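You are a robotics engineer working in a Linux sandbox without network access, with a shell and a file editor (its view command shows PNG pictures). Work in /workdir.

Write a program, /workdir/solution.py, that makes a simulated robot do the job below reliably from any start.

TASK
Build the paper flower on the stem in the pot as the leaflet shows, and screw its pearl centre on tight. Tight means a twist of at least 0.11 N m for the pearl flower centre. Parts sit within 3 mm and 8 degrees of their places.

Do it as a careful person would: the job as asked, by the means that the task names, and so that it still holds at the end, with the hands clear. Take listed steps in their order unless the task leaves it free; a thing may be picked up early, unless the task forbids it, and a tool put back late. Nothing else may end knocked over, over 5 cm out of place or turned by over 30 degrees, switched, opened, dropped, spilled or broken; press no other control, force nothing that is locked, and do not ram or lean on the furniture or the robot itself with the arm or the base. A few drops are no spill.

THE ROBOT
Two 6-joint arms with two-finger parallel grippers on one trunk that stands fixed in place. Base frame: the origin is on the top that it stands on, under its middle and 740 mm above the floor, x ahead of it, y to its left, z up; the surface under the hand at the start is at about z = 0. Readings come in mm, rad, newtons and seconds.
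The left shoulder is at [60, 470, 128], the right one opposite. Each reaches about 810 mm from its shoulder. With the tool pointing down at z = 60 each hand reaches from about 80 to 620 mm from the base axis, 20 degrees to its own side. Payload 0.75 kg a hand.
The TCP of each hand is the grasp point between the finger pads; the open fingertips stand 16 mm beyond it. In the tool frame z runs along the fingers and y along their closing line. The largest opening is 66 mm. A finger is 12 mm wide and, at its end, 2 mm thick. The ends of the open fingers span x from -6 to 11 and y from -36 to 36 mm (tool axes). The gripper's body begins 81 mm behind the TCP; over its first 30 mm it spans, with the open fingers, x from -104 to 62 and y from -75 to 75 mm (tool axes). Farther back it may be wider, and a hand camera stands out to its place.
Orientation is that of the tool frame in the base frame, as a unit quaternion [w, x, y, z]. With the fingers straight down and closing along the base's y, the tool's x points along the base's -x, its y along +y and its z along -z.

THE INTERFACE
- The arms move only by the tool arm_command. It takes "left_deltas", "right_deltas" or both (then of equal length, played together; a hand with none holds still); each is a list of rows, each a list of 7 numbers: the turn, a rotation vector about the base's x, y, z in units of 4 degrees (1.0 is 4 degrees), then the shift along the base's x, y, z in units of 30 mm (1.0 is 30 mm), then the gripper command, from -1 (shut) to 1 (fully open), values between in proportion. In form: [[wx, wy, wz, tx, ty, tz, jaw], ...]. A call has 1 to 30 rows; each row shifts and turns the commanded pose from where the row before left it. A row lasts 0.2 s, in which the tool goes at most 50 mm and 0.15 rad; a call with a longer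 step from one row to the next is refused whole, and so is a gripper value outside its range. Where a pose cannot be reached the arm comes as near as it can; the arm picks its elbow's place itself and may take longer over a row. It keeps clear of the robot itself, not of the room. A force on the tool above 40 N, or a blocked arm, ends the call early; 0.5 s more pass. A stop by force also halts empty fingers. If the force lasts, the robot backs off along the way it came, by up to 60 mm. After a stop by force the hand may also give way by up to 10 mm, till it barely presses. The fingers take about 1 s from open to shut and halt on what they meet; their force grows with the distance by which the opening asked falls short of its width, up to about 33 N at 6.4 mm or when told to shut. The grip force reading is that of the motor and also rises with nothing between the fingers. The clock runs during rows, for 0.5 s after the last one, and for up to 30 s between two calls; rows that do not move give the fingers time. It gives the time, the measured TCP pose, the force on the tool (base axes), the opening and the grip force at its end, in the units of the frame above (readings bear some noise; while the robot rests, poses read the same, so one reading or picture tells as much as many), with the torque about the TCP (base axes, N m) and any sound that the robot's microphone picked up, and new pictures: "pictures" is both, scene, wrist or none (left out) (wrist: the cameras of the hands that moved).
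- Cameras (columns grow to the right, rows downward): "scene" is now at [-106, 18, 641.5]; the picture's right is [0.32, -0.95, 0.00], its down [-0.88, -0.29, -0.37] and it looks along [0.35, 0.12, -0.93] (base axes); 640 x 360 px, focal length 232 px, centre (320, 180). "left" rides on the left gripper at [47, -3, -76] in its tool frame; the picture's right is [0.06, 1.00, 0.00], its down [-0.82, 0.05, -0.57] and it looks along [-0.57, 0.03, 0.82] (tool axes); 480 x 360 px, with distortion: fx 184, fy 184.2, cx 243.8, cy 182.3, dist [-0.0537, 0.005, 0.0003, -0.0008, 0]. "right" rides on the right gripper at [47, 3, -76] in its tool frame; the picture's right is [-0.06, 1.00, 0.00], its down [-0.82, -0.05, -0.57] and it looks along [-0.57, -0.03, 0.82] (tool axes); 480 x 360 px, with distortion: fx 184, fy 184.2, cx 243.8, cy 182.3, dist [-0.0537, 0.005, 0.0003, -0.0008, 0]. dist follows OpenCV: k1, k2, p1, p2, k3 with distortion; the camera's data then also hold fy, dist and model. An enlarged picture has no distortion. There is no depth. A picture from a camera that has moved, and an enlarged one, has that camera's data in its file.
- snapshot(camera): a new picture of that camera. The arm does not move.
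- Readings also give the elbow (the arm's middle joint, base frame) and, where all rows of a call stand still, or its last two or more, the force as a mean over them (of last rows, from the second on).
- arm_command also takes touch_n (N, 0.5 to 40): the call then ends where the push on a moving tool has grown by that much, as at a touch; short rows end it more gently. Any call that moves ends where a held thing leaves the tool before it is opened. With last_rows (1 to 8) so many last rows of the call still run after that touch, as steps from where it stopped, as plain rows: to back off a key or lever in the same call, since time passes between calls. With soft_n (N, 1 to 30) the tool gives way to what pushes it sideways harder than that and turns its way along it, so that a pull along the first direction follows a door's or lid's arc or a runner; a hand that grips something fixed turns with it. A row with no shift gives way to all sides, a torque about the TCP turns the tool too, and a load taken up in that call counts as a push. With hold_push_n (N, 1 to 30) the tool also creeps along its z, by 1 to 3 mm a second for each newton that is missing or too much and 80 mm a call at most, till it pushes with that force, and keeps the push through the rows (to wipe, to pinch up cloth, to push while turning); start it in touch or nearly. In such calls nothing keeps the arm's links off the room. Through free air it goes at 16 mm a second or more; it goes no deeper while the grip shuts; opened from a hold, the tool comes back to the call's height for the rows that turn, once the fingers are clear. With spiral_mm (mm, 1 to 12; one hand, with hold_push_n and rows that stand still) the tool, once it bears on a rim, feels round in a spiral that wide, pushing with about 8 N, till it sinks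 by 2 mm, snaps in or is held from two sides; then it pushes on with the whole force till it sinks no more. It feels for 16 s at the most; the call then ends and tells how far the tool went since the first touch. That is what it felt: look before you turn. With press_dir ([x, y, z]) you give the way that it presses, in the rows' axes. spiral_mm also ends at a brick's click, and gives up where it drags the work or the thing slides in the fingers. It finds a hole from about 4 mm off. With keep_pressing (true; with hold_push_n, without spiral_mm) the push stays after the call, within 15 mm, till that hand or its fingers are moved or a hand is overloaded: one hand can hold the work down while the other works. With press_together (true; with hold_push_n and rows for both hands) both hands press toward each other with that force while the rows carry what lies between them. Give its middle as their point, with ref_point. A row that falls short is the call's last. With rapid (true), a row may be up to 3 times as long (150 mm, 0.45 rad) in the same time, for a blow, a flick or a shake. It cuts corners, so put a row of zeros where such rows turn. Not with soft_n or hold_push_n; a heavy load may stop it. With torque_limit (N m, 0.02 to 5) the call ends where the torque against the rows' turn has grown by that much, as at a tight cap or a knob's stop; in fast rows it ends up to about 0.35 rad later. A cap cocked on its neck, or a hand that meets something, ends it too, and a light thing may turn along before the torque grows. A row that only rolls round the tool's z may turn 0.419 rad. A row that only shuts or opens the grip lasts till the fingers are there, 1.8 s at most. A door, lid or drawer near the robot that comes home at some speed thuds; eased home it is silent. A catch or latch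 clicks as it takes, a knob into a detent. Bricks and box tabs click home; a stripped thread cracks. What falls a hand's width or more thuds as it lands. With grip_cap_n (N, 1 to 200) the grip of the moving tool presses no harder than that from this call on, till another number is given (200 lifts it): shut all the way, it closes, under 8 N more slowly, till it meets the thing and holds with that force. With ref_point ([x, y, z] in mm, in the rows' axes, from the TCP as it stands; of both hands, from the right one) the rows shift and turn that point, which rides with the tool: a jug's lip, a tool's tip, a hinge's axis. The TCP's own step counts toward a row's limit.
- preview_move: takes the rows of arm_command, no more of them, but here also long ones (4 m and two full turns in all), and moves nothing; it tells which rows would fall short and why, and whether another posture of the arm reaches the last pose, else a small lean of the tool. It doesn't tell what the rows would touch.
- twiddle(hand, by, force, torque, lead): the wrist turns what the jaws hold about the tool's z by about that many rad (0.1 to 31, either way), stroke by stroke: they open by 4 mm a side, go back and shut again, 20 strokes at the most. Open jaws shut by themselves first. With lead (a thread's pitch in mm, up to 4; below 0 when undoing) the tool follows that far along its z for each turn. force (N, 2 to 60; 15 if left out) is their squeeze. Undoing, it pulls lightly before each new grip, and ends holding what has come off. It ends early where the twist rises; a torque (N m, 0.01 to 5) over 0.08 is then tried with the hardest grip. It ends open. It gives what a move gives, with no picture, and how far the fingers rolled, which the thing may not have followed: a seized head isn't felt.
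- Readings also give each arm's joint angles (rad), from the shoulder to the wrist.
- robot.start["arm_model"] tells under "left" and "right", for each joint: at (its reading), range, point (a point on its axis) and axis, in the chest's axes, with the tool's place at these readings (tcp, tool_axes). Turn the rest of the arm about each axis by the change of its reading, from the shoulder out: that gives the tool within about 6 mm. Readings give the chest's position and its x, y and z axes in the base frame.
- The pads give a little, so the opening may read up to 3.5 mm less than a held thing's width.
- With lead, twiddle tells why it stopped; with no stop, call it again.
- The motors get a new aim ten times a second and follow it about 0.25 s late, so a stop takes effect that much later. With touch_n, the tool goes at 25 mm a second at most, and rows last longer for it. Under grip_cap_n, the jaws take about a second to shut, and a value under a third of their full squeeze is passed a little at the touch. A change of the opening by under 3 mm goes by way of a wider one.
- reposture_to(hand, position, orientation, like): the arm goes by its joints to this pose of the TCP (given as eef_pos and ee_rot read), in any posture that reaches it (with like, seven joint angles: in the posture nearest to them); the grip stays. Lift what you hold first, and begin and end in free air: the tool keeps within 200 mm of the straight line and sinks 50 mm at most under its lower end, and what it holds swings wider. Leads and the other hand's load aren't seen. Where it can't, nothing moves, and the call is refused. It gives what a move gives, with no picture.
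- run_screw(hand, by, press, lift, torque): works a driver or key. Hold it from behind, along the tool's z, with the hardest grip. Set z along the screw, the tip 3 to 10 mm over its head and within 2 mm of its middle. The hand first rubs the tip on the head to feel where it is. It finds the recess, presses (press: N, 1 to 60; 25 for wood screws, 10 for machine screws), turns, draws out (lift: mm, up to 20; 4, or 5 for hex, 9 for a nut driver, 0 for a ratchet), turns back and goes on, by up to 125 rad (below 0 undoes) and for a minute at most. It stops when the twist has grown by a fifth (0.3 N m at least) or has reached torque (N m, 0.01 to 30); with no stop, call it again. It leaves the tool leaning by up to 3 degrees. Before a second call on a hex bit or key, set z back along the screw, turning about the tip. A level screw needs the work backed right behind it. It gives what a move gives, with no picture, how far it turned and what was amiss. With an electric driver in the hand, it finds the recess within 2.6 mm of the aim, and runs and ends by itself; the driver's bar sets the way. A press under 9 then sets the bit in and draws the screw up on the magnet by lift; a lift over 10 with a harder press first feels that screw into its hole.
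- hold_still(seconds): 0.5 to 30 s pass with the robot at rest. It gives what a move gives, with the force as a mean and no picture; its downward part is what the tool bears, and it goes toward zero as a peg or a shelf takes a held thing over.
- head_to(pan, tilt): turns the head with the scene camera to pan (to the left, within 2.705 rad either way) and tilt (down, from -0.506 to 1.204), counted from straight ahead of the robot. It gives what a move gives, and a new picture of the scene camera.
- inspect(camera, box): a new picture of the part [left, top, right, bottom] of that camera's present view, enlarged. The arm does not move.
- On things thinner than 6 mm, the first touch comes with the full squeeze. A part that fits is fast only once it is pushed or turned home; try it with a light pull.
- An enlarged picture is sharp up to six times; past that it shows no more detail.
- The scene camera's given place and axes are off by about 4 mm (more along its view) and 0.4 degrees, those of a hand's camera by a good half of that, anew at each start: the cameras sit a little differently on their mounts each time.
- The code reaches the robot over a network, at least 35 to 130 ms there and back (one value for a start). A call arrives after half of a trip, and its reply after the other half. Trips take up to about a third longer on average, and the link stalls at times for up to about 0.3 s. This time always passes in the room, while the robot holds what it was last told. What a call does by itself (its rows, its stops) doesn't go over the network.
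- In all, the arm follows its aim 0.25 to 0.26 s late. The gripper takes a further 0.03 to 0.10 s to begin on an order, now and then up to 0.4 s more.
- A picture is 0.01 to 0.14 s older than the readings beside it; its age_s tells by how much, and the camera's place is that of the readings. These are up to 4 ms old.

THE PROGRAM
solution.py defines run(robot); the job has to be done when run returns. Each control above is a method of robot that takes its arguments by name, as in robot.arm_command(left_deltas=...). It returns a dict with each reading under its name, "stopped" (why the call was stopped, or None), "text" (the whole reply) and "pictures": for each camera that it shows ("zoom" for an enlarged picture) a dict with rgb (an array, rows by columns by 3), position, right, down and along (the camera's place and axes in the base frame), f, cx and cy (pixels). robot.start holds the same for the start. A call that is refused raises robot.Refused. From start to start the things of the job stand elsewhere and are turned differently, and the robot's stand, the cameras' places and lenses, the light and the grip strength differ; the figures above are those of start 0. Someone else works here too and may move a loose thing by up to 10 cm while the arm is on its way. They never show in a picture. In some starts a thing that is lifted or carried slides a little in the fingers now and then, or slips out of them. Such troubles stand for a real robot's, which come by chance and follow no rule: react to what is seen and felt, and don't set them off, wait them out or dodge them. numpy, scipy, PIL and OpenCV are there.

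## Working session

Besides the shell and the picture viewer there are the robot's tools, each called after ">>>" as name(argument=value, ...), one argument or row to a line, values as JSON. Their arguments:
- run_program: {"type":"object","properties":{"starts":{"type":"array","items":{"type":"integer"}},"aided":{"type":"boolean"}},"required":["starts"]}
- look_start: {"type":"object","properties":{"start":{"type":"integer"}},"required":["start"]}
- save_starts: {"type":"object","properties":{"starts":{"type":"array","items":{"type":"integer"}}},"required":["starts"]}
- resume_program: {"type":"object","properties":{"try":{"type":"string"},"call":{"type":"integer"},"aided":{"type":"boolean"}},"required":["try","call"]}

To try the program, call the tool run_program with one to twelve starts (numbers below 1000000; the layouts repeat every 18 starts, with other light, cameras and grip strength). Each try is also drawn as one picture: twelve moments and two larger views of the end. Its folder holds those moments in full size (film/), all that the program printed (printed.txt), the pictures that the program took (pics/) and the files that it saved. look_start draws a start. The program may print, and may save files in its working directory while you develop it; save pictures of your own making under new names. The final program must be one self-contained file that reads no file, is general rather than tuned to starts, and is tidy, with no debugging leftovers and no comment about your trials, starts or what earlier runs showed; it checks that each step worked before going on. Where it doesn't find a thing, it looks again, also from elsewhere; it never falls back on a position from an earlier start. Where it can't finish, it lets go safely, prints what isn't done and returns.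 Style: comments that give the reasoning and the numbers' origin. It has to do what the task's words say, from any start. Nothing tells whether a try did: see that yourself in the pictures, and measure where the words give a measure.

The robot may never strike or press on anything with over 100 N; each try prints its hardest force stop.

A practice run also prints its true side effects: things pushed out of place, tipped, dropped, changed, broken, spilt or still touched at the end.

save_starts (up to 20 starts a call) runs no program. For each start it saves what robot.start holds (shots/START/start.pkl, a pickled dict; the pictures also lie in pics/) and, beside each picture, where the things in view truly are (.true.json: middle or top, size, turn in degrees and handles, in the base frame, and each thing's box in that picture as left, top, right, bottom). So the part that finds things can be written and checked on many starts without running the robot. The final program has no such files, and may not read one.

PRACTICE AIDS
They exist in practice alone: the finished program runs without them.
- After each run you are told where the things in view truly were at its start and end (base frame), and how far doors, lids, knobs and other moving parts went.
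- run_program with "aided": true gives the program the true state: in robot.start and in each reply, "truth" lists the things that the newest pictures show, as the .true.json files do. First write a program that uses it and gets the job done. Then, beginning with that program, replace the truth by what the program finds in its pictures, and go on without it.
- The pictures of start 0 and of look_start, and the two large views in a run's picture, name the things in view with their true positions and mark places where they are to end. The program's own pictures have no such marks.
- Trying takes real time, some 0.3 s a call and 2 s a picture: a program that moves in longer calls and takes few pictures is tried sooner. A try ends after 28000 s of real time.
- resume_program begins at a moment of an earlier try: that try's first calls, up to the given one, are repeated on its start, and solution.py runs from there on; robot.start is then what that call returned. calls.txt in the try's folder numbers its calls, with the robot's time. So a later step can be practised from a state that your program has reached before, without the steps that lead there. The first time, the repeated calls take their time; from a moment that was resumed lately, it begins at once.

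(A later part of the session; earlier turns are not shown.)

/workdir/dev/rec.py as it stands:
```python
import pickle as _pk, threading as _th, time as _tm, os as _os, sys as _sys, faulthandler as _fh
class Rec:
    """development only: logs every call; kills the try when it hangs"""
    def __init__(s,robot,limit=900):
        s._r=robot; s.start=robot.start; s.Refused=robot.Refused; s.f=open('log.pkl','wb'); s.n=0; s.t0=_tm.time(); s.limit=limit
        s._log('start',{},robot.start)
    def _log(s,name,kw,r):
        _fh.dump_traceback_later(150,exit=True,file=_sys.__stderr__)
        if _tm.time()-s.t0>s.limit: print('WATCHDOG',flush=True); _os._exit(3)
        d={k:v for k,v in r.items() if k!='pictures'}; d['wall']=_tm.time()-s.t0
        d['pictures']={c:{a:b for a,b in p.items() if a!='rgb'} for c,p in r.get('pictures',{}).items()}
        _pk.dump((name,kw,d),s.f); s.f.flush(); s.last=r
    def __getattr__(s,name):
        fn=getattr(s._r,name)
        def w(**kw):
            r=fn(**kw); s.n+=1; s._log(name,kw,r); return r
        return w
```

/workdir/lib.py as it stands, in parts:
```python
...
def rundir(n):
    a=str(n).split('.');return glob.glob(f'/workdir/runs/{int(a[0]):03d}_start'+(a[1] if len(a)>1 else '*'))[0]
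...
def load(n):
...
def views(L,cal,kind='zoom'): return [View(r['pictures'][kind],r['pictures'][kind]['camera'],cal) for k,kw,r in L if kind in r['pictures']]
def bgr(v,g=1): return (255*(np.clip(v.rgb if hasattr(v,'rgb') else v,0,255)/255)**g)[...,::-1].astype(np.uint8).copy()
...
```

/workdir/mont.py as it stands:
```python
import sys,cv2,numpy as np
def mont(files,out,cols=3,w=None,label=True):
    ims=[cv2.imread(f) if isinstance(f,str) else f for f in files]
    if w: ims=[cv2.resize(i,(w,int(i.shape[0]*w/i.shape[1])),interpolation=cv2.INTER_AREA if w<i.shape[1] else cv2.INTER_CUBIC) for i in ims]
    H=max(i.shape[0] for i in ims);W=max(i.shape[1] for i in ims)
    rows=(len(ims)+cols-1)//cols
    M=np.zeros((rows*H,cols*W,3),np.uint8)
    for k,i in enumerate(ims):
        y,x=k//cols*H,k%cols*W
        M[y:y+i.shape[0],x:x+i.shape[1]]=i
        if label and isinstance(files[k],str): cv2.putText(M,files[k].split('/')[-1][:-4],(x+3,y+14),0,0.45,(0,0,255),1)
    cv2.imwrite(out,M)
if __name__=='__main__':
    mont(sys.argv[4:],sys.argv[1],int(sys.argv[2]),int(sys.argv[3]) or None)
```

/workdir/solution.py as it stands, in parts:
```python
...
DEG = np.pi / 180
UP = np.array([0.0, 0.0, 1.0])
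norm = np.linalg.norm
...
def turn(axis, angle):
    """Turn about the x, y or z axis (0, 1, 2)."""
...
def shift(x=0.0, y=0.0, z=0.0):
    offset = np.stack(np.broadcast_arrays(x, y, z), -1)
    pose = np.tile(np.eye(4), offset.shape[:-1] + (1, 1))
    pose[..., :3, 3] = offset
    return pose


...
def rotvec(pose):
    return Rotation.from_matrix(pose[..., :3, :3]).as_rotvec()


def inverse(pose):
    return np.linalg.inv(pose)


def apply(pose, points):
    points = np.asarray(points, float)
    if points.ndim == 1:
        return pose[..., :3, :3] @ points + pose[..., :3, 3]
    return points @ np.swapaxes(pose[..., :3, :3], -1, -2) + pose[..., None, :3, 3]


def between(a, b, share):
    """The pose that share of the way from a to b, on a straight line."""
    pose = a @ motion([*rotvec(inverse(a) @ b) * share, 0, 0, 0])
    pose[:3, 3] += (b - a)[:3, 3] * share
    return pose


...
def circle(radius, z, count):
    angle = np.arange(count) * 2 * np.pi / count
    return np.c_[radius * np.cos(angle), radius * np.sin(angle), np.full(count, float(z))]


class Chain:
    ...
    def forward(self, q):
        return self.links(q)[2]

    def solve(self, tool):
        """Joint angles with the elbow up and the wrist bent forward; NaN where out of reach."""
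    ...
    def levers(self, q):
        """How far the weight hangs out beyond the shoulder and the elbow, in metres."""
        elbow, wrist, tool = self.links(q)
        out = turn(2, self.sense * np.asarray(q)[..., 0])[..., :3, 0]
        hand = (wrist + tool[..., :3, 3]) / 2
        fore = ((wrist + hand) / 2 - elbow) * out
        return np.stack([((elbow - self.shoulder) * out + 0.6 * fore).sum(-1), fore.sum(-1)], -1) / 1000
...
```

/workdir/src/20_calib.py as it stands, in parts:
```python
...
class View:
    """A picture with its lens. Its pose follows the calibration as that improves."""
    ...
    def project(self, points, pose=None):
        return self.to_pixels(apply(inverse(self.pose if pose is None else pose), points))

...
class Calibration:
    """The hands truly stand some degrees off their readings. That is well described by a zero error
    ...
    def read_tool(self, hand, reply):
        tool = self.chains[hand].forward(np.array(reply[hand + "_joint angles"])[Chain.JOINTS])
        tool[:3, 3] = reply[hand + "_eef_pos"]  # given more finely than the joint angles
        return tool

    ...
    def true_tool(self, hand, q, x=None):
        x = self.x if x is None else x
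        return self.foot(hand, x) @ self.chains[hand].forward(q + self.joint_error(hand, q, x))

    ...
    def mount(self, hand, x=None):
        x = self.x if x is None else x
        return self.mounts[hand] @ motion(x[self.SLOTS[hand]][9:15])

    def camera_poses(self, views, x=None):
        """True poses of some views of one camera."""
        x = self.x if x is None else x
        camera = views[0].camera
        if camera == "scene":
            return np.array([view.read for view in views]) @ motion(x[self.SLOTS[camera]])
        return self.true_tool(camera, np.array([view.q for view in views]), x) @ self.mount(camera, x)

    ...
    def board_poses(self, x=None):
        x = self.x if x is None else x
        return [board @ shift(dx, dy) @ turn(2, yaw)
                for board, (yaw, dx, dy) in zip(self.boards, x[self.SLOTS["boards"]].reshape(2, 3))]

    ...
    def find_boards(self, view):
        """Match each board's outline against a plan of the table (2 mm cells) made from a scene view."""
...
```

View /workdir/pics/m1.png

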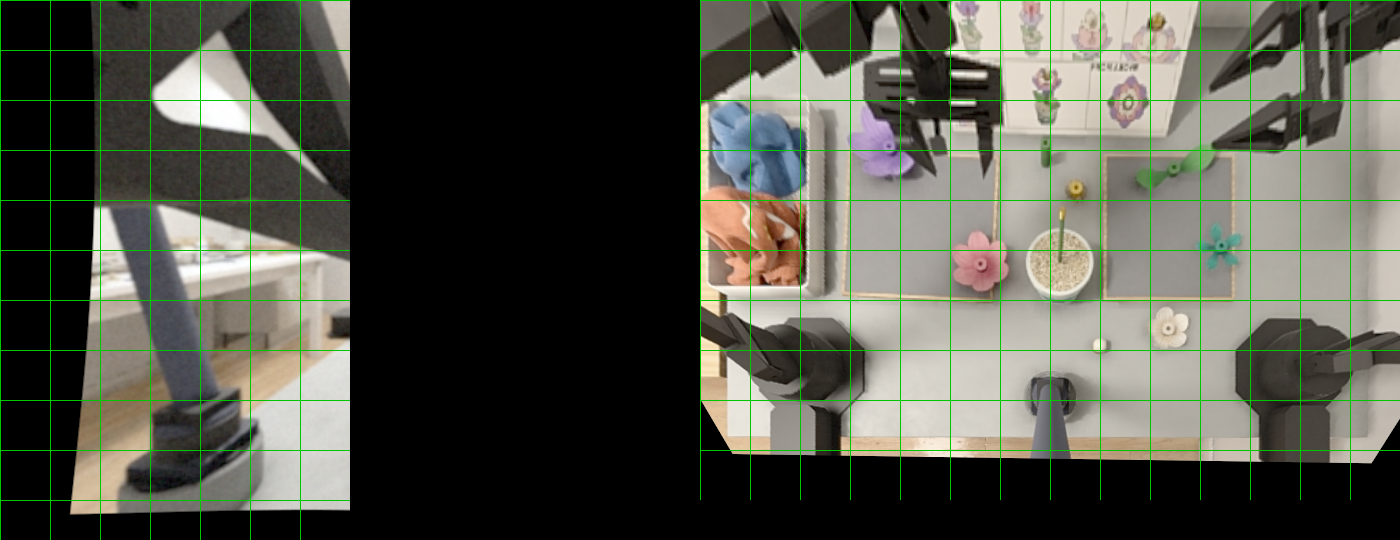

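```bash
cd /workdir; cat > src/30_motion.py <<'E'


# ------------------------------------------------------------------------------------------------
# Moving the arms
# ------------------------------------------------------------------------------------------------

class Setback(Exception):
    """A step did not work. The caller looks again and retries, or gives up."""


FULL_OPENING = 66.0
# The hand without its fingers as balls (x, y, z, radius in tool axes), read off side views of it:
# rail, camera, bracket, motor, wrist.
HAND_BALLS = np.array([[2, y, -86, 22] for y in (-60, -30, 0, 30, 60)]
                      + [[52, 0, -83, 12], [33, 0, -88, 10], [-89, 0, -116, 30], [-55, 0, -122, 22],
                         [-10, 0, -115, 30], [0, 0, -160, 38], [0, 0, -200, 40]], float)
# One finger; y counts outward from its pad.
FINGER_BALLS = np.array([[2, 1, 11, 5], [2, 4, 0, 10], [2, 9, -20, 17], [2, 14, -46, 27]], float)
# What is fixed to the bench, as upright cylinders (x, y, radius, bottom, top): the foot, clamp and
# leaning pole of the head's mast, and the arms' feet.
FIXTURES = np.array([[0, 0, 52, 0, 25], [0, 0, 40, 0, 95]]
                    + [[-0.25 * z + 10, 0, 32, z, z + 60] for z in range(60, 660, 60)]
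                    + [[60, y, radius, 0, top] for y in (-470, 470) for radius, top in ((102, 22), (68, 170))], float)
# Boxes (low corner, high corner): the back wall, the side wall, and the neighbour's end of the bench.
KEEP_OUT = np.array([[[735, -999, 0], [999, 999, 999]], [[-999, -999, 0], [999, -640, 999]],
                     [[195, 445, 0], [600, 999, 50]], [[205, 460, 0], [600, 999, 130]]], float)
LEAFLET_SIZE = (420, 297)  # A3
LEAFLET_STAND = shift(z=8) @ turn(1, 30 * DEG)  # its easel, seen from the middle of the lower edge


def box_gap(points, low, high):
    beyond = np.maximum(low - points, points - high)
    return norm(np.maximum(beyond, 0), axis=-1) + np.minimum(beyond.max(-1), 0)


class Room:
    """What the arms have to keep clear of."""

    def __init__(self):
        self.leaflet = None
        self.things = {}  # name: upright cylinders
        self.arms = {}

    def gap(self, balls, hand=None, ignore=()):
        """Least distance between a set of balls and the things on the bench."""
        points = balls[..., :3]
        gap = np.min([box_gap(points, *box) for box in KEEP_OUT], 0)
        if self.leaflet is not None:
            half, height = LEAFLET_SIZE[0] / 2, LEAFLET_SIZE[1]
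            gap = np.minimum(gap, box_gap(apply(inverse(self.leaflet), points), [0, -half, -8], [200, half, height]))
        for x, y, radius, bottom, top in np.concatenate(
                [FIXTURES] + [shape for name, shape in self.things.items() if name not in ignore]):
            aside = np.hypot(points[..., 0] - x, points[..., 1] - y) - radius
            above = np.maximum(points[..., 2] - top, bottom - points[..., 2])
            gap = np.minimum(gap, np.where((aside > 0) & (above > 0), np.hypot(aside, above), np.maximum(aside, above)))
        for other in self.arms.values():
            if hand not in (None, other.hand):
                for *centre, radius in other.balls(other.q, FULL_OPENING):
                    gap = np.minimum(gap, norm(points - centre, axis=-1) - radius - 10)
        return (gap - balls[..., 3]).min(-1)


class Arm:
    """One arm, steered by its joints so that their friction can be allowed for."""

    def __init__(self, robot, hand, calibration, room):
        self.robot, self.hand, self.calibration, self.room = robot, hand, calibration, room
        self.chain = calibration.chains[hand]
        self.side = np.sign(self.chain.shoulder[1])
        self.opening = FULL_OPENING  # as last ordered
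        self.load = np.zeros((0, 4))  # balls of what is held, in tool axes
        self.note(robot.start)
        self.aim = self.q - np.mean(self.dead_band(self.q), 0)  # where the motors are taken to be aiming
        room.arms[hand] = self

    def note(self, reply):
        self.q = self.chain.solve(self.calibration.read_tool(self.hand, reply))
        self.width = reply[self.hand + "_gripper_width"]

    @property
    def tool(self):
        return self.calibration.true_tool(self.hand, self.q)

    def joints_for(self, tool):
        return self.calibration.joints_for(self.hand, tool)

    def dead_band(self, q):
        """Reading minus aim of each joint after turning up, and after turning down (measured by
        stepping each to and fro). In between, friction holds the joint."""
        low = np.zeros(np.shape(q)) + [-4.5, -8, -2, -4, -3, -6.5]
        high = np.zeros(np.shape(q)) + [0.8, 10, 15, 2.5, 6.5, 0.5]
        lever = self.chain.levers(q)[..., 0]
        low[..., 1] += 35 * lever
        high[..., 1] += 95 * lever
        return low / 1000, high / 1000

    def balls(self, q, opening, load=None):
        """Fingers, hand, forearm, upper arm and load as balls in the base frame."""
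        fingers = (FINGER_BALLS + [0, opening / 2, 0, 0])[:, None] * [[1, 1, 1, 1], [1, -1, 1, 1]]
        local = np.concatenate([fingers.reshape(-1, 4), HAND_BALLS, self.load if load is None else load])
        elbow, wrist, _ = self.chain.links(q)
        links = ([wrist + (elbow - wrist) * share for share in (0.15, 0.3, 0.5, 0.75, 1)]
                 + [elbow + (self.chain.shoulder - elbow) * 0.3])
        centres = np.concatenate([np.stack(links, -2),
                                  apply(self.calibration.true_tool(self.hand, q), local[:, :3])], -2)
        radii = np.broadcast_to(np.r_[36, 34, 30, 34, 42, 34, local[:, 3]], centres.shape[:-1])
        return np.concatenate([centres, radii[..., None]], -1)

    def reserve(self, q):
        """How far (rad) the posture is from a joint's end, a straight elbow or a straight wrist."""
        ends = np.minimum(q - self.chain.limits[:, 0], self.chain.limits[:, 1] - q).min(-1)
        return np.min([ends - 0.04, q[..., 2] - self.chain.crank - 0.3, q[..., 4] - 0.3], 0)

    def clearance(self, q, opening=None, load=None, ignore=(), floor=True):
        """Least distance (mm) of the arm from the room and from itself; far below 0 if out of reach.
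        Without floor, the fingertips and the load may come down to the bench."""
        balls = self.balls(q, max(self.opening, self.width) if opening is None else opening, load)
        body = balls[..., 10:14 + len(HAND_BALLS), :]  # from the fingers' roots to the wrist
        low = balls if floor else body
        gap = np.minimum(self.room.gap(balls, self.hand, ignore), (low[..., 2] - low[..., 3]).min(-1))
        for k in range(3):
            apart = norm(body[..., :-3, :3] - balls[..., k:k + 1, :3], axis=-1) - body[..., :-3, 3]
            gap = np.minimum(gap, 3 * (apart.min(-1) - balls[..., k, 3]))  # known well, so it counts threefold
        return np.where(self.reserve(q) > 0, gap, -999)

    def follow(self, path, **options):
        """Play joint waypoints, one a row. A joint that is to turn is aimed at the edge of its dead band,
        any other at the middle, where it stays put."""
        held, sense, aims = self.q.copy(), np.zeros(6), [self.aim]
        for q in path:
            turning = (abs(q - held) > 0.001) | ((q - held) * sense > 0)
            sense = np.where(turning, np.sign(q - held), sense)
            held = np.where(turning, q, held)
            low, high = self.dead_band(held)
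            aim = held - (low + high) / 2 + sense * (high - low) / 2
            aims += list(self.spaced(aims[-1], aim, 48, 0.145))
        for first in range(0, len(aims) - 1, 30):
            part = np.array(aims[first:first + 31])
            poses = self.chain.forward(part)
            rows = np.c_[rotvec(poses[1:] @ inverse(poses[:-1])) / (4 * DEG), np.diff(poses[:, :3, 3], axis=0) / 30,
                         np.full(len(part) - 1, 2 * self.opening / FULL_OPENING - 1)]
            before = self.q
            reply = self.robot.arm_command(**{self.hand + "_deltas": rows.tolist()}, **options)
            self.note(reply)
            self.aim = part[-1]
            if reply["stopped"] or "out of reach" in reply["text"]:
                self.lose_aim()
                break
        return reply

    def lose_aim(self):
        """The robot has set the aim by itself, to about where the arm is."""
        self.aim = self.q - self.dead_band(self.q)[0]

    def mend_aim(self, before):
        """After a free move, each joint that turned shows where the motors are really aiming."""
        low, high = self.dead_band(self.q)
        lag = self.q - self.aim
        expected = np.where(self.q - before > 0.003, low, np.where(self.q - before < -0.003, high, np.clip(lag, low, high)))
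        surprise = lag - expected
        self.aim = self.aim + surprise - 0.7 * np.clip(surprise, -0.008, 0.008)  # stick-slip scatters by that much

    def spaced(self, start, end, stride, angle):
        """Waypoints after start, so close that the tool moves by stride (mm) and angle at most."""
        poses = self.chain.forward(np.linspace(start, end, 9))
        need = max(norm(np.diff(poses[:, :3, 3], axis=0), axis=1).max() / stride,
                   norm(rotvec(poses[1:] @ inverse(poses[:-1])), axis=1).max() / angle, abs(end - start).max() / 8 / 0.15)
        return np.linspace(start, end, int(need * 8) + 2)[1:]

    def free_move(self, path):
        before = self.q if len(path) < 3 else path[-3]
        reply = self.follow(path)
        if reply["stopped"]:
            raise Setback(f"the {self.hand} arm was stopped: {reply['stopped']}")
        self.mend_aim(before if len(path) < 3 else before + self.q - path[-1])

    def line_to(self, tool, stride):
        start = self.tool
        count = int(max(norm((tool - start)[:3, 3]) / stride, norm(rotvec(tool @ inverse(start))) / 0.08)) + 1
        path = self.joints_for(np.array([between(start, tool, (k + 1) / count) for k in range(count)]))
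        if self.reserve(path).min() < min(self.reserve(self.q), 0) - 0.12:
            raise Setback(f"the {self.hand} arm cannot reach that far")
        return path

    def glide(self, tool, stride=12.0):
        """Move the tool on a straight line."""
        self.free_move(self.line_to(tool, stride))

    def route(self, goal):
        """Corners of a clear way through joint space: direct, or by one or two postures in between."""
        ends = np.array([self.q, goal])
        margins = np.minimum(self.clearance(ends) - 2, 20)
        places = self.chain.forward(ends)[:, :3, 3]

        def clear(a, b):
            # 20 mm are kept, except next to an end that itself has less.
            path = np.linspace(a, b, 28, axis=-2)
            away = norm(self.chain.forward(path)[..., None, :3, 3] - places, axis=-1)
            return (self.clearance(path) > np.minimum((margins + away / 6).min(-1), 20)).all(-1)

        def length(a, b):
            return norm((a - b) * [3, 3, 2, 1, 1, 0.7], axis=-1)

        if clear(*ends):
            return [goal]
        random = np.random.default_rng(0)
        vias = (self.q + (goal - self.q) * random.uniform(-0.1, 1.1, (1500, 6)) + random.uniform(0.1, 1, (1500, 1))
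                * random.normal([0, -0.4, 0, 0, 0, 0], [0.3, 0.3, 0.4, 0.3, 0.4, 0.3], (1500, 6)))
        vias = vias[self.clearance(vias) > 20]
        vias = vias[np.argsort(length(self.q, vias) + length(vias, goal))]
        firsts, seconds = [], []
        for batch in np.array_split(vias, 30):
            there, back = clear(self.q, batch), clear(batch, goal)
            if (there & back).any():
                return [batch[there & back][0], goal]
            firsts, seconds = firsts + list(batch[there][:2]), seconds + list(batch[back][:2])
            if len(firsts) > 5 and len(seconds) > 5 or batch is vias[-1:]:
                pairs = np.array(list(itertools.product(firsts[-6:], seconds[-6:])))
                pairs = pairs[clear(pairs[:, 0], pairs[:, 1])]
                if len(pairs):
                    return [*pairs[0], goal]
        raise Setback(f"no clear way for the {self.hand} arm")

    def travel(self, goal):
        """Go to a posture by a clear way."""
        for _ in range(3):
            corners = [self.q] + self.route(goal)
            path = np.concatenate([self.spaced(a, b, 35, 0.125) for a, b in zip(corners, corners[1:])])
            self.free_move(path)
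            if abs(self.q - goal).max() < 0.03:
                return
        raise Setback(f"the {self.hand} arm does not get to its goal")

    def park(self):
        """Up and out to its own side, where the arm hides nothing from the head."""
        goal = self.chain.solve(shift(250, 480 * self.side, 300) @ turn(1, 165 * DEG))
        if abs(self.q - goal).max() > 0.1:
            self.travel(goal)

    def set_opening(self, opening):
        self.opening = opening
        rows = [[0.0] * 6 + [2 * opening / FULL_OPENING - 1]] * 2
        self.note(self.robot.arm_command(**{self.hand + "_deltas": rows}))


class Eyes:
    """Takes pictures."""

    def __init__(self, robot, calibration, room):
        self.robot, self.calibration, self.room = robot, calibration, room
        self.wide = {camera: View(picture, camera, calibration) for camera, picture in robot.start["pictures"].items()}

    def turn_head(self, pan, tilt):
        picture = self.robot.head_to(pan=pan, tilt=tilt)["pictures"]["scene"]
        self.wide["scene"] = View(picture, "scene", self.calibration)
        return self.wide["scene"]

    def snapshot(self, camera):
        self.wide[camera] = View(self.robot.snapshot(camera=camera)["pictures"][camera], camera, self.calibration)
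        return self.wide[camera]

    def zoom(self, camera, points):
        """An enlarged picture that holds these points."""
        wide = self.wide[camera]
        if camera == "scene":
            pose = self.calibration.camera_poses([wide])[0]
        else:
            pose = self.room.arms[camera].tool @ self.calibration.mount(camera)
        pixels = np.clip(wide.project(points, pose), 0, wide.size)
        size = wide.size * np.clip((np.ptp(pixels, axis=0) / wide.size).max(), 1 / 6, 0.95)  # sharp up to six times
        corner = np.clip((pixels.min(0) + pixels.max(0) - size) / 2, 0, wide.size - size)
        box = np.round(np.r_[corner, corner + size]).astype(int).tolist()
        return View(self.robot.inspect(camera=camera, box=box)["pictures"]["zoom"], camera, self.calibration)

    def zoom_on(self, camera, centre, radius):
        return self.zoom(camera, centre + np.r_[circle(radius, 0, 12), [UP * radius, -UP * radius]])
E
cat > dev/t4.py <<'E'
def run(robot):
    robot=Rec(robot,600)
    cal=Calibration(robot.start);room=Room();arms={h:Arm(robot,h,cal,room) for h in HANDS};eyes=Eyes(robot,cal,room)
    T={t['name']:t for t in robot.start['truth']}
    c=T['weighted flower pot']['centre'];room.things['pot']=np.array([[*c[:2],60,0,85],[*c[:2],5,0,198]])
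    for a in arms.values(): a.park()
    v=eyes.turn_head(0,1.05);T.update({t['name']:t for t in robot.last['truth']})
    c=T['flower leaflet'];room.leaflet=shift(*c['centre'][:2])@turn(2,(c['yaw']+90)*DEG)@shift(-98)@LEAFLET_STAND
    names=[n for n in T if any(k in n for k in('pair','sleeve','calyx','ring','pearl'))]
    for n in names: room.things[n]=np.array([[*T[n]['centre'][:2],T[n]['size'][0]/2,0,T[n]['foot_top_z'][1]]])
    cal.find_boards(v);cal.add(v);index=[]
    eyes.zoom('scene',apply(room.leaflet,[[0,210,0],[0,-210,297]]));index.append(('leaflet','scene'))
    for n in names: eyes.zoom_on('scene',np.array(T[n]['centre']),max(T[n]['size'])/2+5);index.append((n,'scene'))
    eyes.zoom_on('scene',np.array(T['weighted flower pot']['centre']),115);index.append(('pot','scene'))
    rng=np.random.default_rng(0)
    def look(h,c,dist,lo,hi):
        a=arms[h];N=150
        cam=shift(*c)@turn(2,rng.uniform(-np.pi,np.pi,N))@turn(1,rng.uniform(lo,hi,N)*DEG)@turn(2,rng.uniform(-np.pi,np.pi,N))@shift(z=dist)@turn(1,np.pi)@shift(-47,0,76)
        q=a.joints_for(cam);q=q[a.clearance(q)>25]
        if not len(q):return False
        q=q[:6][norm(q[:6]-a.q,axis=1).argmin()]
        try:a.travel(q)
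        except Setback as e: print(e);return False
        return True
    for h in HANDS:
        for k in range(9):
            b=cal.board_poses()[int(h=='right')][:3,3]
            if look(h,b*[1,rng.uniform(0,1),1],rng.uniform(300,400),5,35): cal.add(eyes.snapshot(h))
        for n in names:
            c=np.array(T[n]['centre'])
            if (c[1]>0)!=(h=='left'):continue
            for lo,hi in((0,10),(25,45),(35,55)):
                R=max(T[n]['size'])/2+5
                if look(h,c,max(150,R*2.8),lo,hi):
                    cal.add(eyes.snapshot(h));eyes.zoom_on(h,c,R);index.append((n,h))
                    if R>30: eyes.zoom_on(h,np.r_[c[:2],12],20);index.append((n+' hub',h))
        c=np.r_[T['weighted flower pot']['centre'][:2],198]
        for lo,hi in((10,30),(40,60),(70,90)):
            if look(h,c,150,lo,hi): cal.add(eyes.snapshot(h));eyes.zoom_on(h,c-UP*8,20);index.append(('tip',h))
        arms[h].park()
    _pk.dump((cal.x,cal.boards,cal.covariance,index),open('cal.pkl','wb'))
E
cat dev/rec.py src/*.py dev/t4.py > solution.py
```

```text
(no output)
```

>>> run_program(
  starts=[1,2,14],
  aided=true,
)

```text
start 1: the program ran to its end; ended at 201 s after 156 calls; force stops 0; side effects: none; picture: runs/010_start1/film.png
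truly, at the start (base frame, mm): weighted flower pot middle [238.0, -17.0, 99.0], turned -1.0 degrees; green paper leaf pair middle [452.0, -240.0, 18.0], turned -68.0 degrees; green stem sleeve middle [473.0, 9.0, 23.0], turned 54.0 degrees; teal paper calyx middle [300.0, -328.0, 12.0], turned 83.0 degrees; large purple petal ring middle [490.0, 313.0, 21.0], turned 32.0 degrees; pink petal ring middle [263.0, 135.0, 18.0], turned -114.0 degrees; small white petal ring middle [141.0, -229.0, 7.0], turned 82.0 degrees; yellow stamen ring middle [416.0, -50.0, 6.0], turned -86.0 degrees; pearl flower centre middle [107.0, -97.0, 12.0], turned 26.0 degrees; leaf board middle [343.0, -235.0, 3.0], turned -90.0 degrees; petal board middle [346.0, 256.0, 3.0], turned -93.0 degrees; flower leaflet middle [624.0, -20.0, 133.0], turned -91.0 degrees; orange t-shirt middle [297.0, 537.0, 40.0], its own corners (two of the hem, then the upper outer ends) [[378.0, 557.0, 11.0], [298.0, 570.0, 6.0], [224.0, 604.0, 6.0], [329.0, 459.0, 11.0]], the middle of its top edge [217.0, 499.0, 16.0], 19% lying open
truly, at the end (base frame, mm): weighted flower pot middle [238.0, -17.0, 99.0], turned -1.0 degrees; green paper leaf pair middle [452.0, -240.0, 18.0], turned -68.0 degrees; green stem sleeve middle [473.0, 9.0, 23.0], turned 54.0 degrees; teal paper calyx middle [300.0, -328.0, 12.0], turned 83.0 degrees; large purple petal ring middle [490.0, 313.0, 21.0], turned 32.0 degrees; pink petal ring middle [263.0, 135.0, 18.0], turned -114.0 degrees; small white petal ring middle [141.0, -229.0, 7.0], turned 82.0 degrees; yellow stamen ring middle [416.0, -50.0, 6.0], turned -86.0 degrees; pearl flower centre middle [107.0, -97.0, 12.0], turned 26.0 degrees; orange t-shirt middle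 [297.0, 537.0, 40.0], its own corners (two of the hem, then the upper outer ends) [[378.0, 557.0, 11.0], [298.0, 570.0, 6.0], [224.0, 604.0, 6.0], [329.0, 459.0, 11.0]], the middle of its top edge [217.0, 499.0, 16.0], 19% lying open; t-shirt tray middle [383.0, 543.0, 23.0], turned -90.0 degrees; blue t-shirt middle [467.0, 549.0, 34.0], its own corners (two of the hem, then the upper outer ends) [[514.0, 572.0, 6.0], [501.0, 512.0, 5.0], [479.0, 470.0, 5.0], [436.0, 579.0, 5.0]], the middle of its top edge [480.0, 493.0, 33.0], 19% lying open; petal board middle [346.0, 256.0, 3.0], turned -93.0 degrees; leaf board middle [343.0, -235.0, 3.0], turned -90.0 degrees

start 2: the program ran to its end; ended at 198 s after 159 calls; force stops 0; side effects: none; picture: runs/010_start2/film.png
truly, at the start (base frame, mm): weighted flower pot middle [399.0, 8.0, 99.0], turned 118.0 degrees; green paper leaf pair middle [454.0, -237.0, 18.0], turned 77.0 degrees; green stem sleeve middle [227.0, 21.0, 23.0], turned -33.0 degrees; teal paper calyx middle [105.0, -141.0, 6.0], turned 180.0 degrees; large purple petal ring middle [471.0, 305.0, 21.0], turned -97.0 degrees; pink petal ring middle [272.0, 341.0, 18.0], turned -93.0 degrees; small white petal ring middle [280.0, -341.0, 13.0], turned -137.0 degrees; yellow stamen ring middle [348.0, 207.0, 12.0], turned -1.0 degrees; pearl flower centre middle [169.0, 5.0, 12.0], turned -75.0 degrees; petal board middle [348.0, 263.0, 3.0], turned -89.0 degrees; leaf board middle [343.0, -235.0, 3.0], turned -90.0 degrees; flower leaflet middle [623.0, -74.0, 133.0], turned -93.0 degrees
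truly, at the end (base frame, mm): weighted flower pot middle [399.0, 8.0, 99.0], turned 118.0 degrees; green paper leaf pair middle [454.0, -237.0, 18.0], turned 77.0 degrees; green stem sleeve middle [227.0, 21.0, 23.0], turned -33.0 degrees; teal paper calyx middle [105.0, -141.0, 6.0], turned 180.0 degrees; large purple petal ring middle [471.0, 305.0, 21.0], turned -97.0 degrees; pink petal ring middle [272.0, 341.0, 18.0], turned -93.0 degrees; small white petal ring middle [280.0, -341.0, 13.0], turned -137.0 degrees; yellow stamen ring middle [348.0, 207.0, 12.0], turned -1.0 degrees; pearl flower centre middle [169.0, 5.0, 12.0], turned -75.0 degrees; orange t-shirt middle [297.0, 537.0, 40.0], its own corners (two of the hem, then the upper outer ends) [[378.0, 556.0, 11.0], [298.0, 570.0, 6.0], [224.0, 604.0, 6.0], [329.0, 459.0, 11.0]], the middle of its top edge [217.0, 499.0, 16.0], 19% lying open; t-shirt tray middle [383.0, 543.0, 23.0], turned -90.0 degrees; blue t-shirt middle [467.0, 549.0, 34.0], its own corners (two of the hem, then the upper outer ends) [[514.0, 572.0, 6.0], [501.0, 512.0, 5.0], [480.0, 470.0, 5.0], [436.0, 579.0, 5.0]], the middle of its top edge [480.0, 493.0, 33.0], 19% lying open; petal board middle [348.0, 263.0, 3.0], turned -89.0 degrees; leaf board middle [343.0, -235.0, 3.0], turned -90.0 degrees

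start 14: the program ran to its end; ended at 185 s after 157 calls; force stops 0; side effects: none; picture: runs/010_start14/film.png
truly, at the start (base frame, mm): weighted flower pot middle [215.0, -82.0, 99.0], turned -76.0 degrees; green paper leaf pair middle [280.0, -347.0, 18.0], turned 79.0 degrees; green stem sleeve middle [275.0, 79.0, 29.0], turned -22.0 degrees; teal paper calyx middle [55.0, -236.0, 6.0], turned 78.0 degrees; large purple petal ring middle [442.0, 227.0, 21.0], turned 29.0 degrees; pink petal ring middle [199.0, 220.0, 17.0], turned -40.0 degrees; small white petal ring middle [436.0, -78.0, 7.0], turned 153.0 degrees; yellow stamen ring middle [437.0, 82.0, 12.0], turned 27.0 degrees; pearl flower centre middle [406.0, -225.0, 18.0], turned -63.0 degrees; petal board middle [343.0, 165.0, 3.0], turned -90.0 degrees; leaf board middle [346.0, -344.0, 3.0], turned -97.0 degrees; flower leaflet middle [621.0, -116.0, 133.0], turned -90.0 degrees; orange t-shirt middle [297.0, 437.0, 40.0], its own corners (two of the hem, then the upper outer ends) [[378.0, 456.0, 11.0], [298.0, 470.0, 6.0], [224.0, 504.0, 6.0], [329.0, 359.0, 11.0]], the middle of its top edge [217.0, 399.0, 16.0], 19% lying open; t-shirt tray middle [383.0, 443.0, 23.0], turned -90.0 degrees; blue t-shirt middle [467.0, 449.0, 34.0], its own corners (two of the hem, then the upper outer ends) [[514.0, 472.0, 6.0], [501.0, 412.0, 5.0], [480.0, 370.0, 5.0], [436.0, 479.0, 5.0]], the middle of its top edge [480.0, 393.0, 33.0], 19% lying open
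truly, at the end (base frame, mm): weighted flower pot middle [215.0, -82.0, 99.0], turned -76.0 degrees; green paper leaf pair middle [280.0, -347.0, 18.0], turned 79.0 degrees; green stem sleeve middle [275.0, 79.0, 29.0], turned -22.0 degrees; teal paper calyx middle [55.0, -236.0, 6.0], turned 78.0 degrees; large purple petal ring middle [442.0, 227.0, 21.0], turned 29.0 degrees; pink petal ring middle [199.0, 220.0, 17.0], turned -40.0 degrees; small white petal ring middle [436.0, -78.0, 7.0], turned 153.0 degrees; yellow stamen ring middle [437.0, 82.0, 12.0], turned 27.0 degrees; pearl flower centre middle [406.0, -225.0, 18.0], turned -63.0 degrees; orange t-shirt middle [297.0, 437.0, 40.0], its own corners (two of the hem, then the upper outer ends) [[378.0, 456.0, 11.0], [298.0, 470.0, 6.0], [224.0, 504.0, 6.0], [329.0, 359.0, 11.0]], the middle of its top edge [217.0, 399.0, 16.0], 19% lying open; t-shirt tray middle [383.0, 443.0, 23.0], turned -90.0 degrees; leaf board middle [346.0, -344.0, 3.0], turned -97.0 degrees; blue t-shirt middle [467.0, 449.0, 34.0], its own corners (two of the hem, then the upper outer ends) [[514.0, 472.0, 6.0], [501.0, 412.0, 5.0], [480.0, 370.0, 5.0], [436.0, 479.0, 5.0]], the middle of its top edge [480.0, 393.0, 33.0], 19% lying open; petal board middle [343.0, 165.0, 3.0], turned -90.0 degrees
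```

```bash
cd /workdir; cat >> lib.py <<'E'
def loadrun(n):
    L=load(n);cal=Calibration(L[0][2]);cal.x,cal.boards,cal.covariance,index=pickle.load(open(rundir(n)+'/cal.pkl','rb'))[:4]
    return L,cal,index
E
timeout 200 python3 - <<'E'
from lib import *
for n in('10.1','10.2','10.14'):
    L,cal,index=loadrun(n);sc=np.r_[[1/DEG]*12,1,1,1,[1/DEG]*3,1,1,1]
    for h in HANDS: x=cal.x[cal.SLOTS[h]]*sc;print(' ',x[:6],x[6:9],x[9:15],x[15:])
    print([r['text'][r['text'].index('reach'):][:150] for k,kw,r in L if 'reach' in r['text']],L[-1][2]['wall'])
L,cal,index=loadrun('10.2');Z=views(L,cal)
ims=[]
for i,((n,c),v) in enumerate(zip(index,Z)):
    if c!='scene' and any(k in n for k in('pearl','stamen','tip','white','pair','sleeve')):
        im=bgr(v);cv2.putText(im,str(i),(5,25),0,1,(0,0,255),2);ims.append(im)
mont(ims,'pics/m1.png',6,320)
E
```

```text
  [ 0.47 -0.03 -0.01 -1.4  -0.15 -0.49] [-0.29 -1.22  0.12] [ 0.2  -0.07 -0.07  2.05 -2.57  4.69] [ 0.27  0.21 -0.12 -1.24  1.19  0.63]
  [-0.56  0.45 -0.22  1.65  1.63 -1.3 ] [-0.46 -1.23 -0.07] [ 0.1  -0.05 -0.04  0.19 -1.03 -1.2 ] [-0.14 -0.34 -0.14  1.64 -1.46 -1.17]
[] 152.56769728660583
  [ 0.34  0.18 -0.09 -0.4   0.05 -4.82] [ 0.24 -0.94  0.18] [-0.07 -0.17 -0.1   0.95  1.04 -2.09] [ 0.08 -0.02 -0.09 -0.37 -0.84  0.66]
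  [-0.1  -0.05  1.05 -1.12  0.87  7.08] [ 0.64 -1.3   0.37] [-0.21  0.1   0.11  0.35 -0.55  0.62] [-0.04 -0.57 -0.02  1.42  1.31  1.59]
[] 148.66988563537598
  [-0.22  0.57 -0.24  0.34  1.62  1.09] [-0.62 -0.28  0.02] [ 0.1  -0.01 -0.01 -0.23  0.45  0.78] [ 0.08 -0.14  0.06  1.01  0.39  1.02]
  [ 0.27 -0.2   0.66 -0.73  1.4  -2.77] [-0.47 -2.55  0.07] [-0.22 -0.07 -0.08  2.03  1.8   3.49] [ 0.01  0.59  0.07  0.21 -0.48  0.85]
[] 139.83148670196533
```

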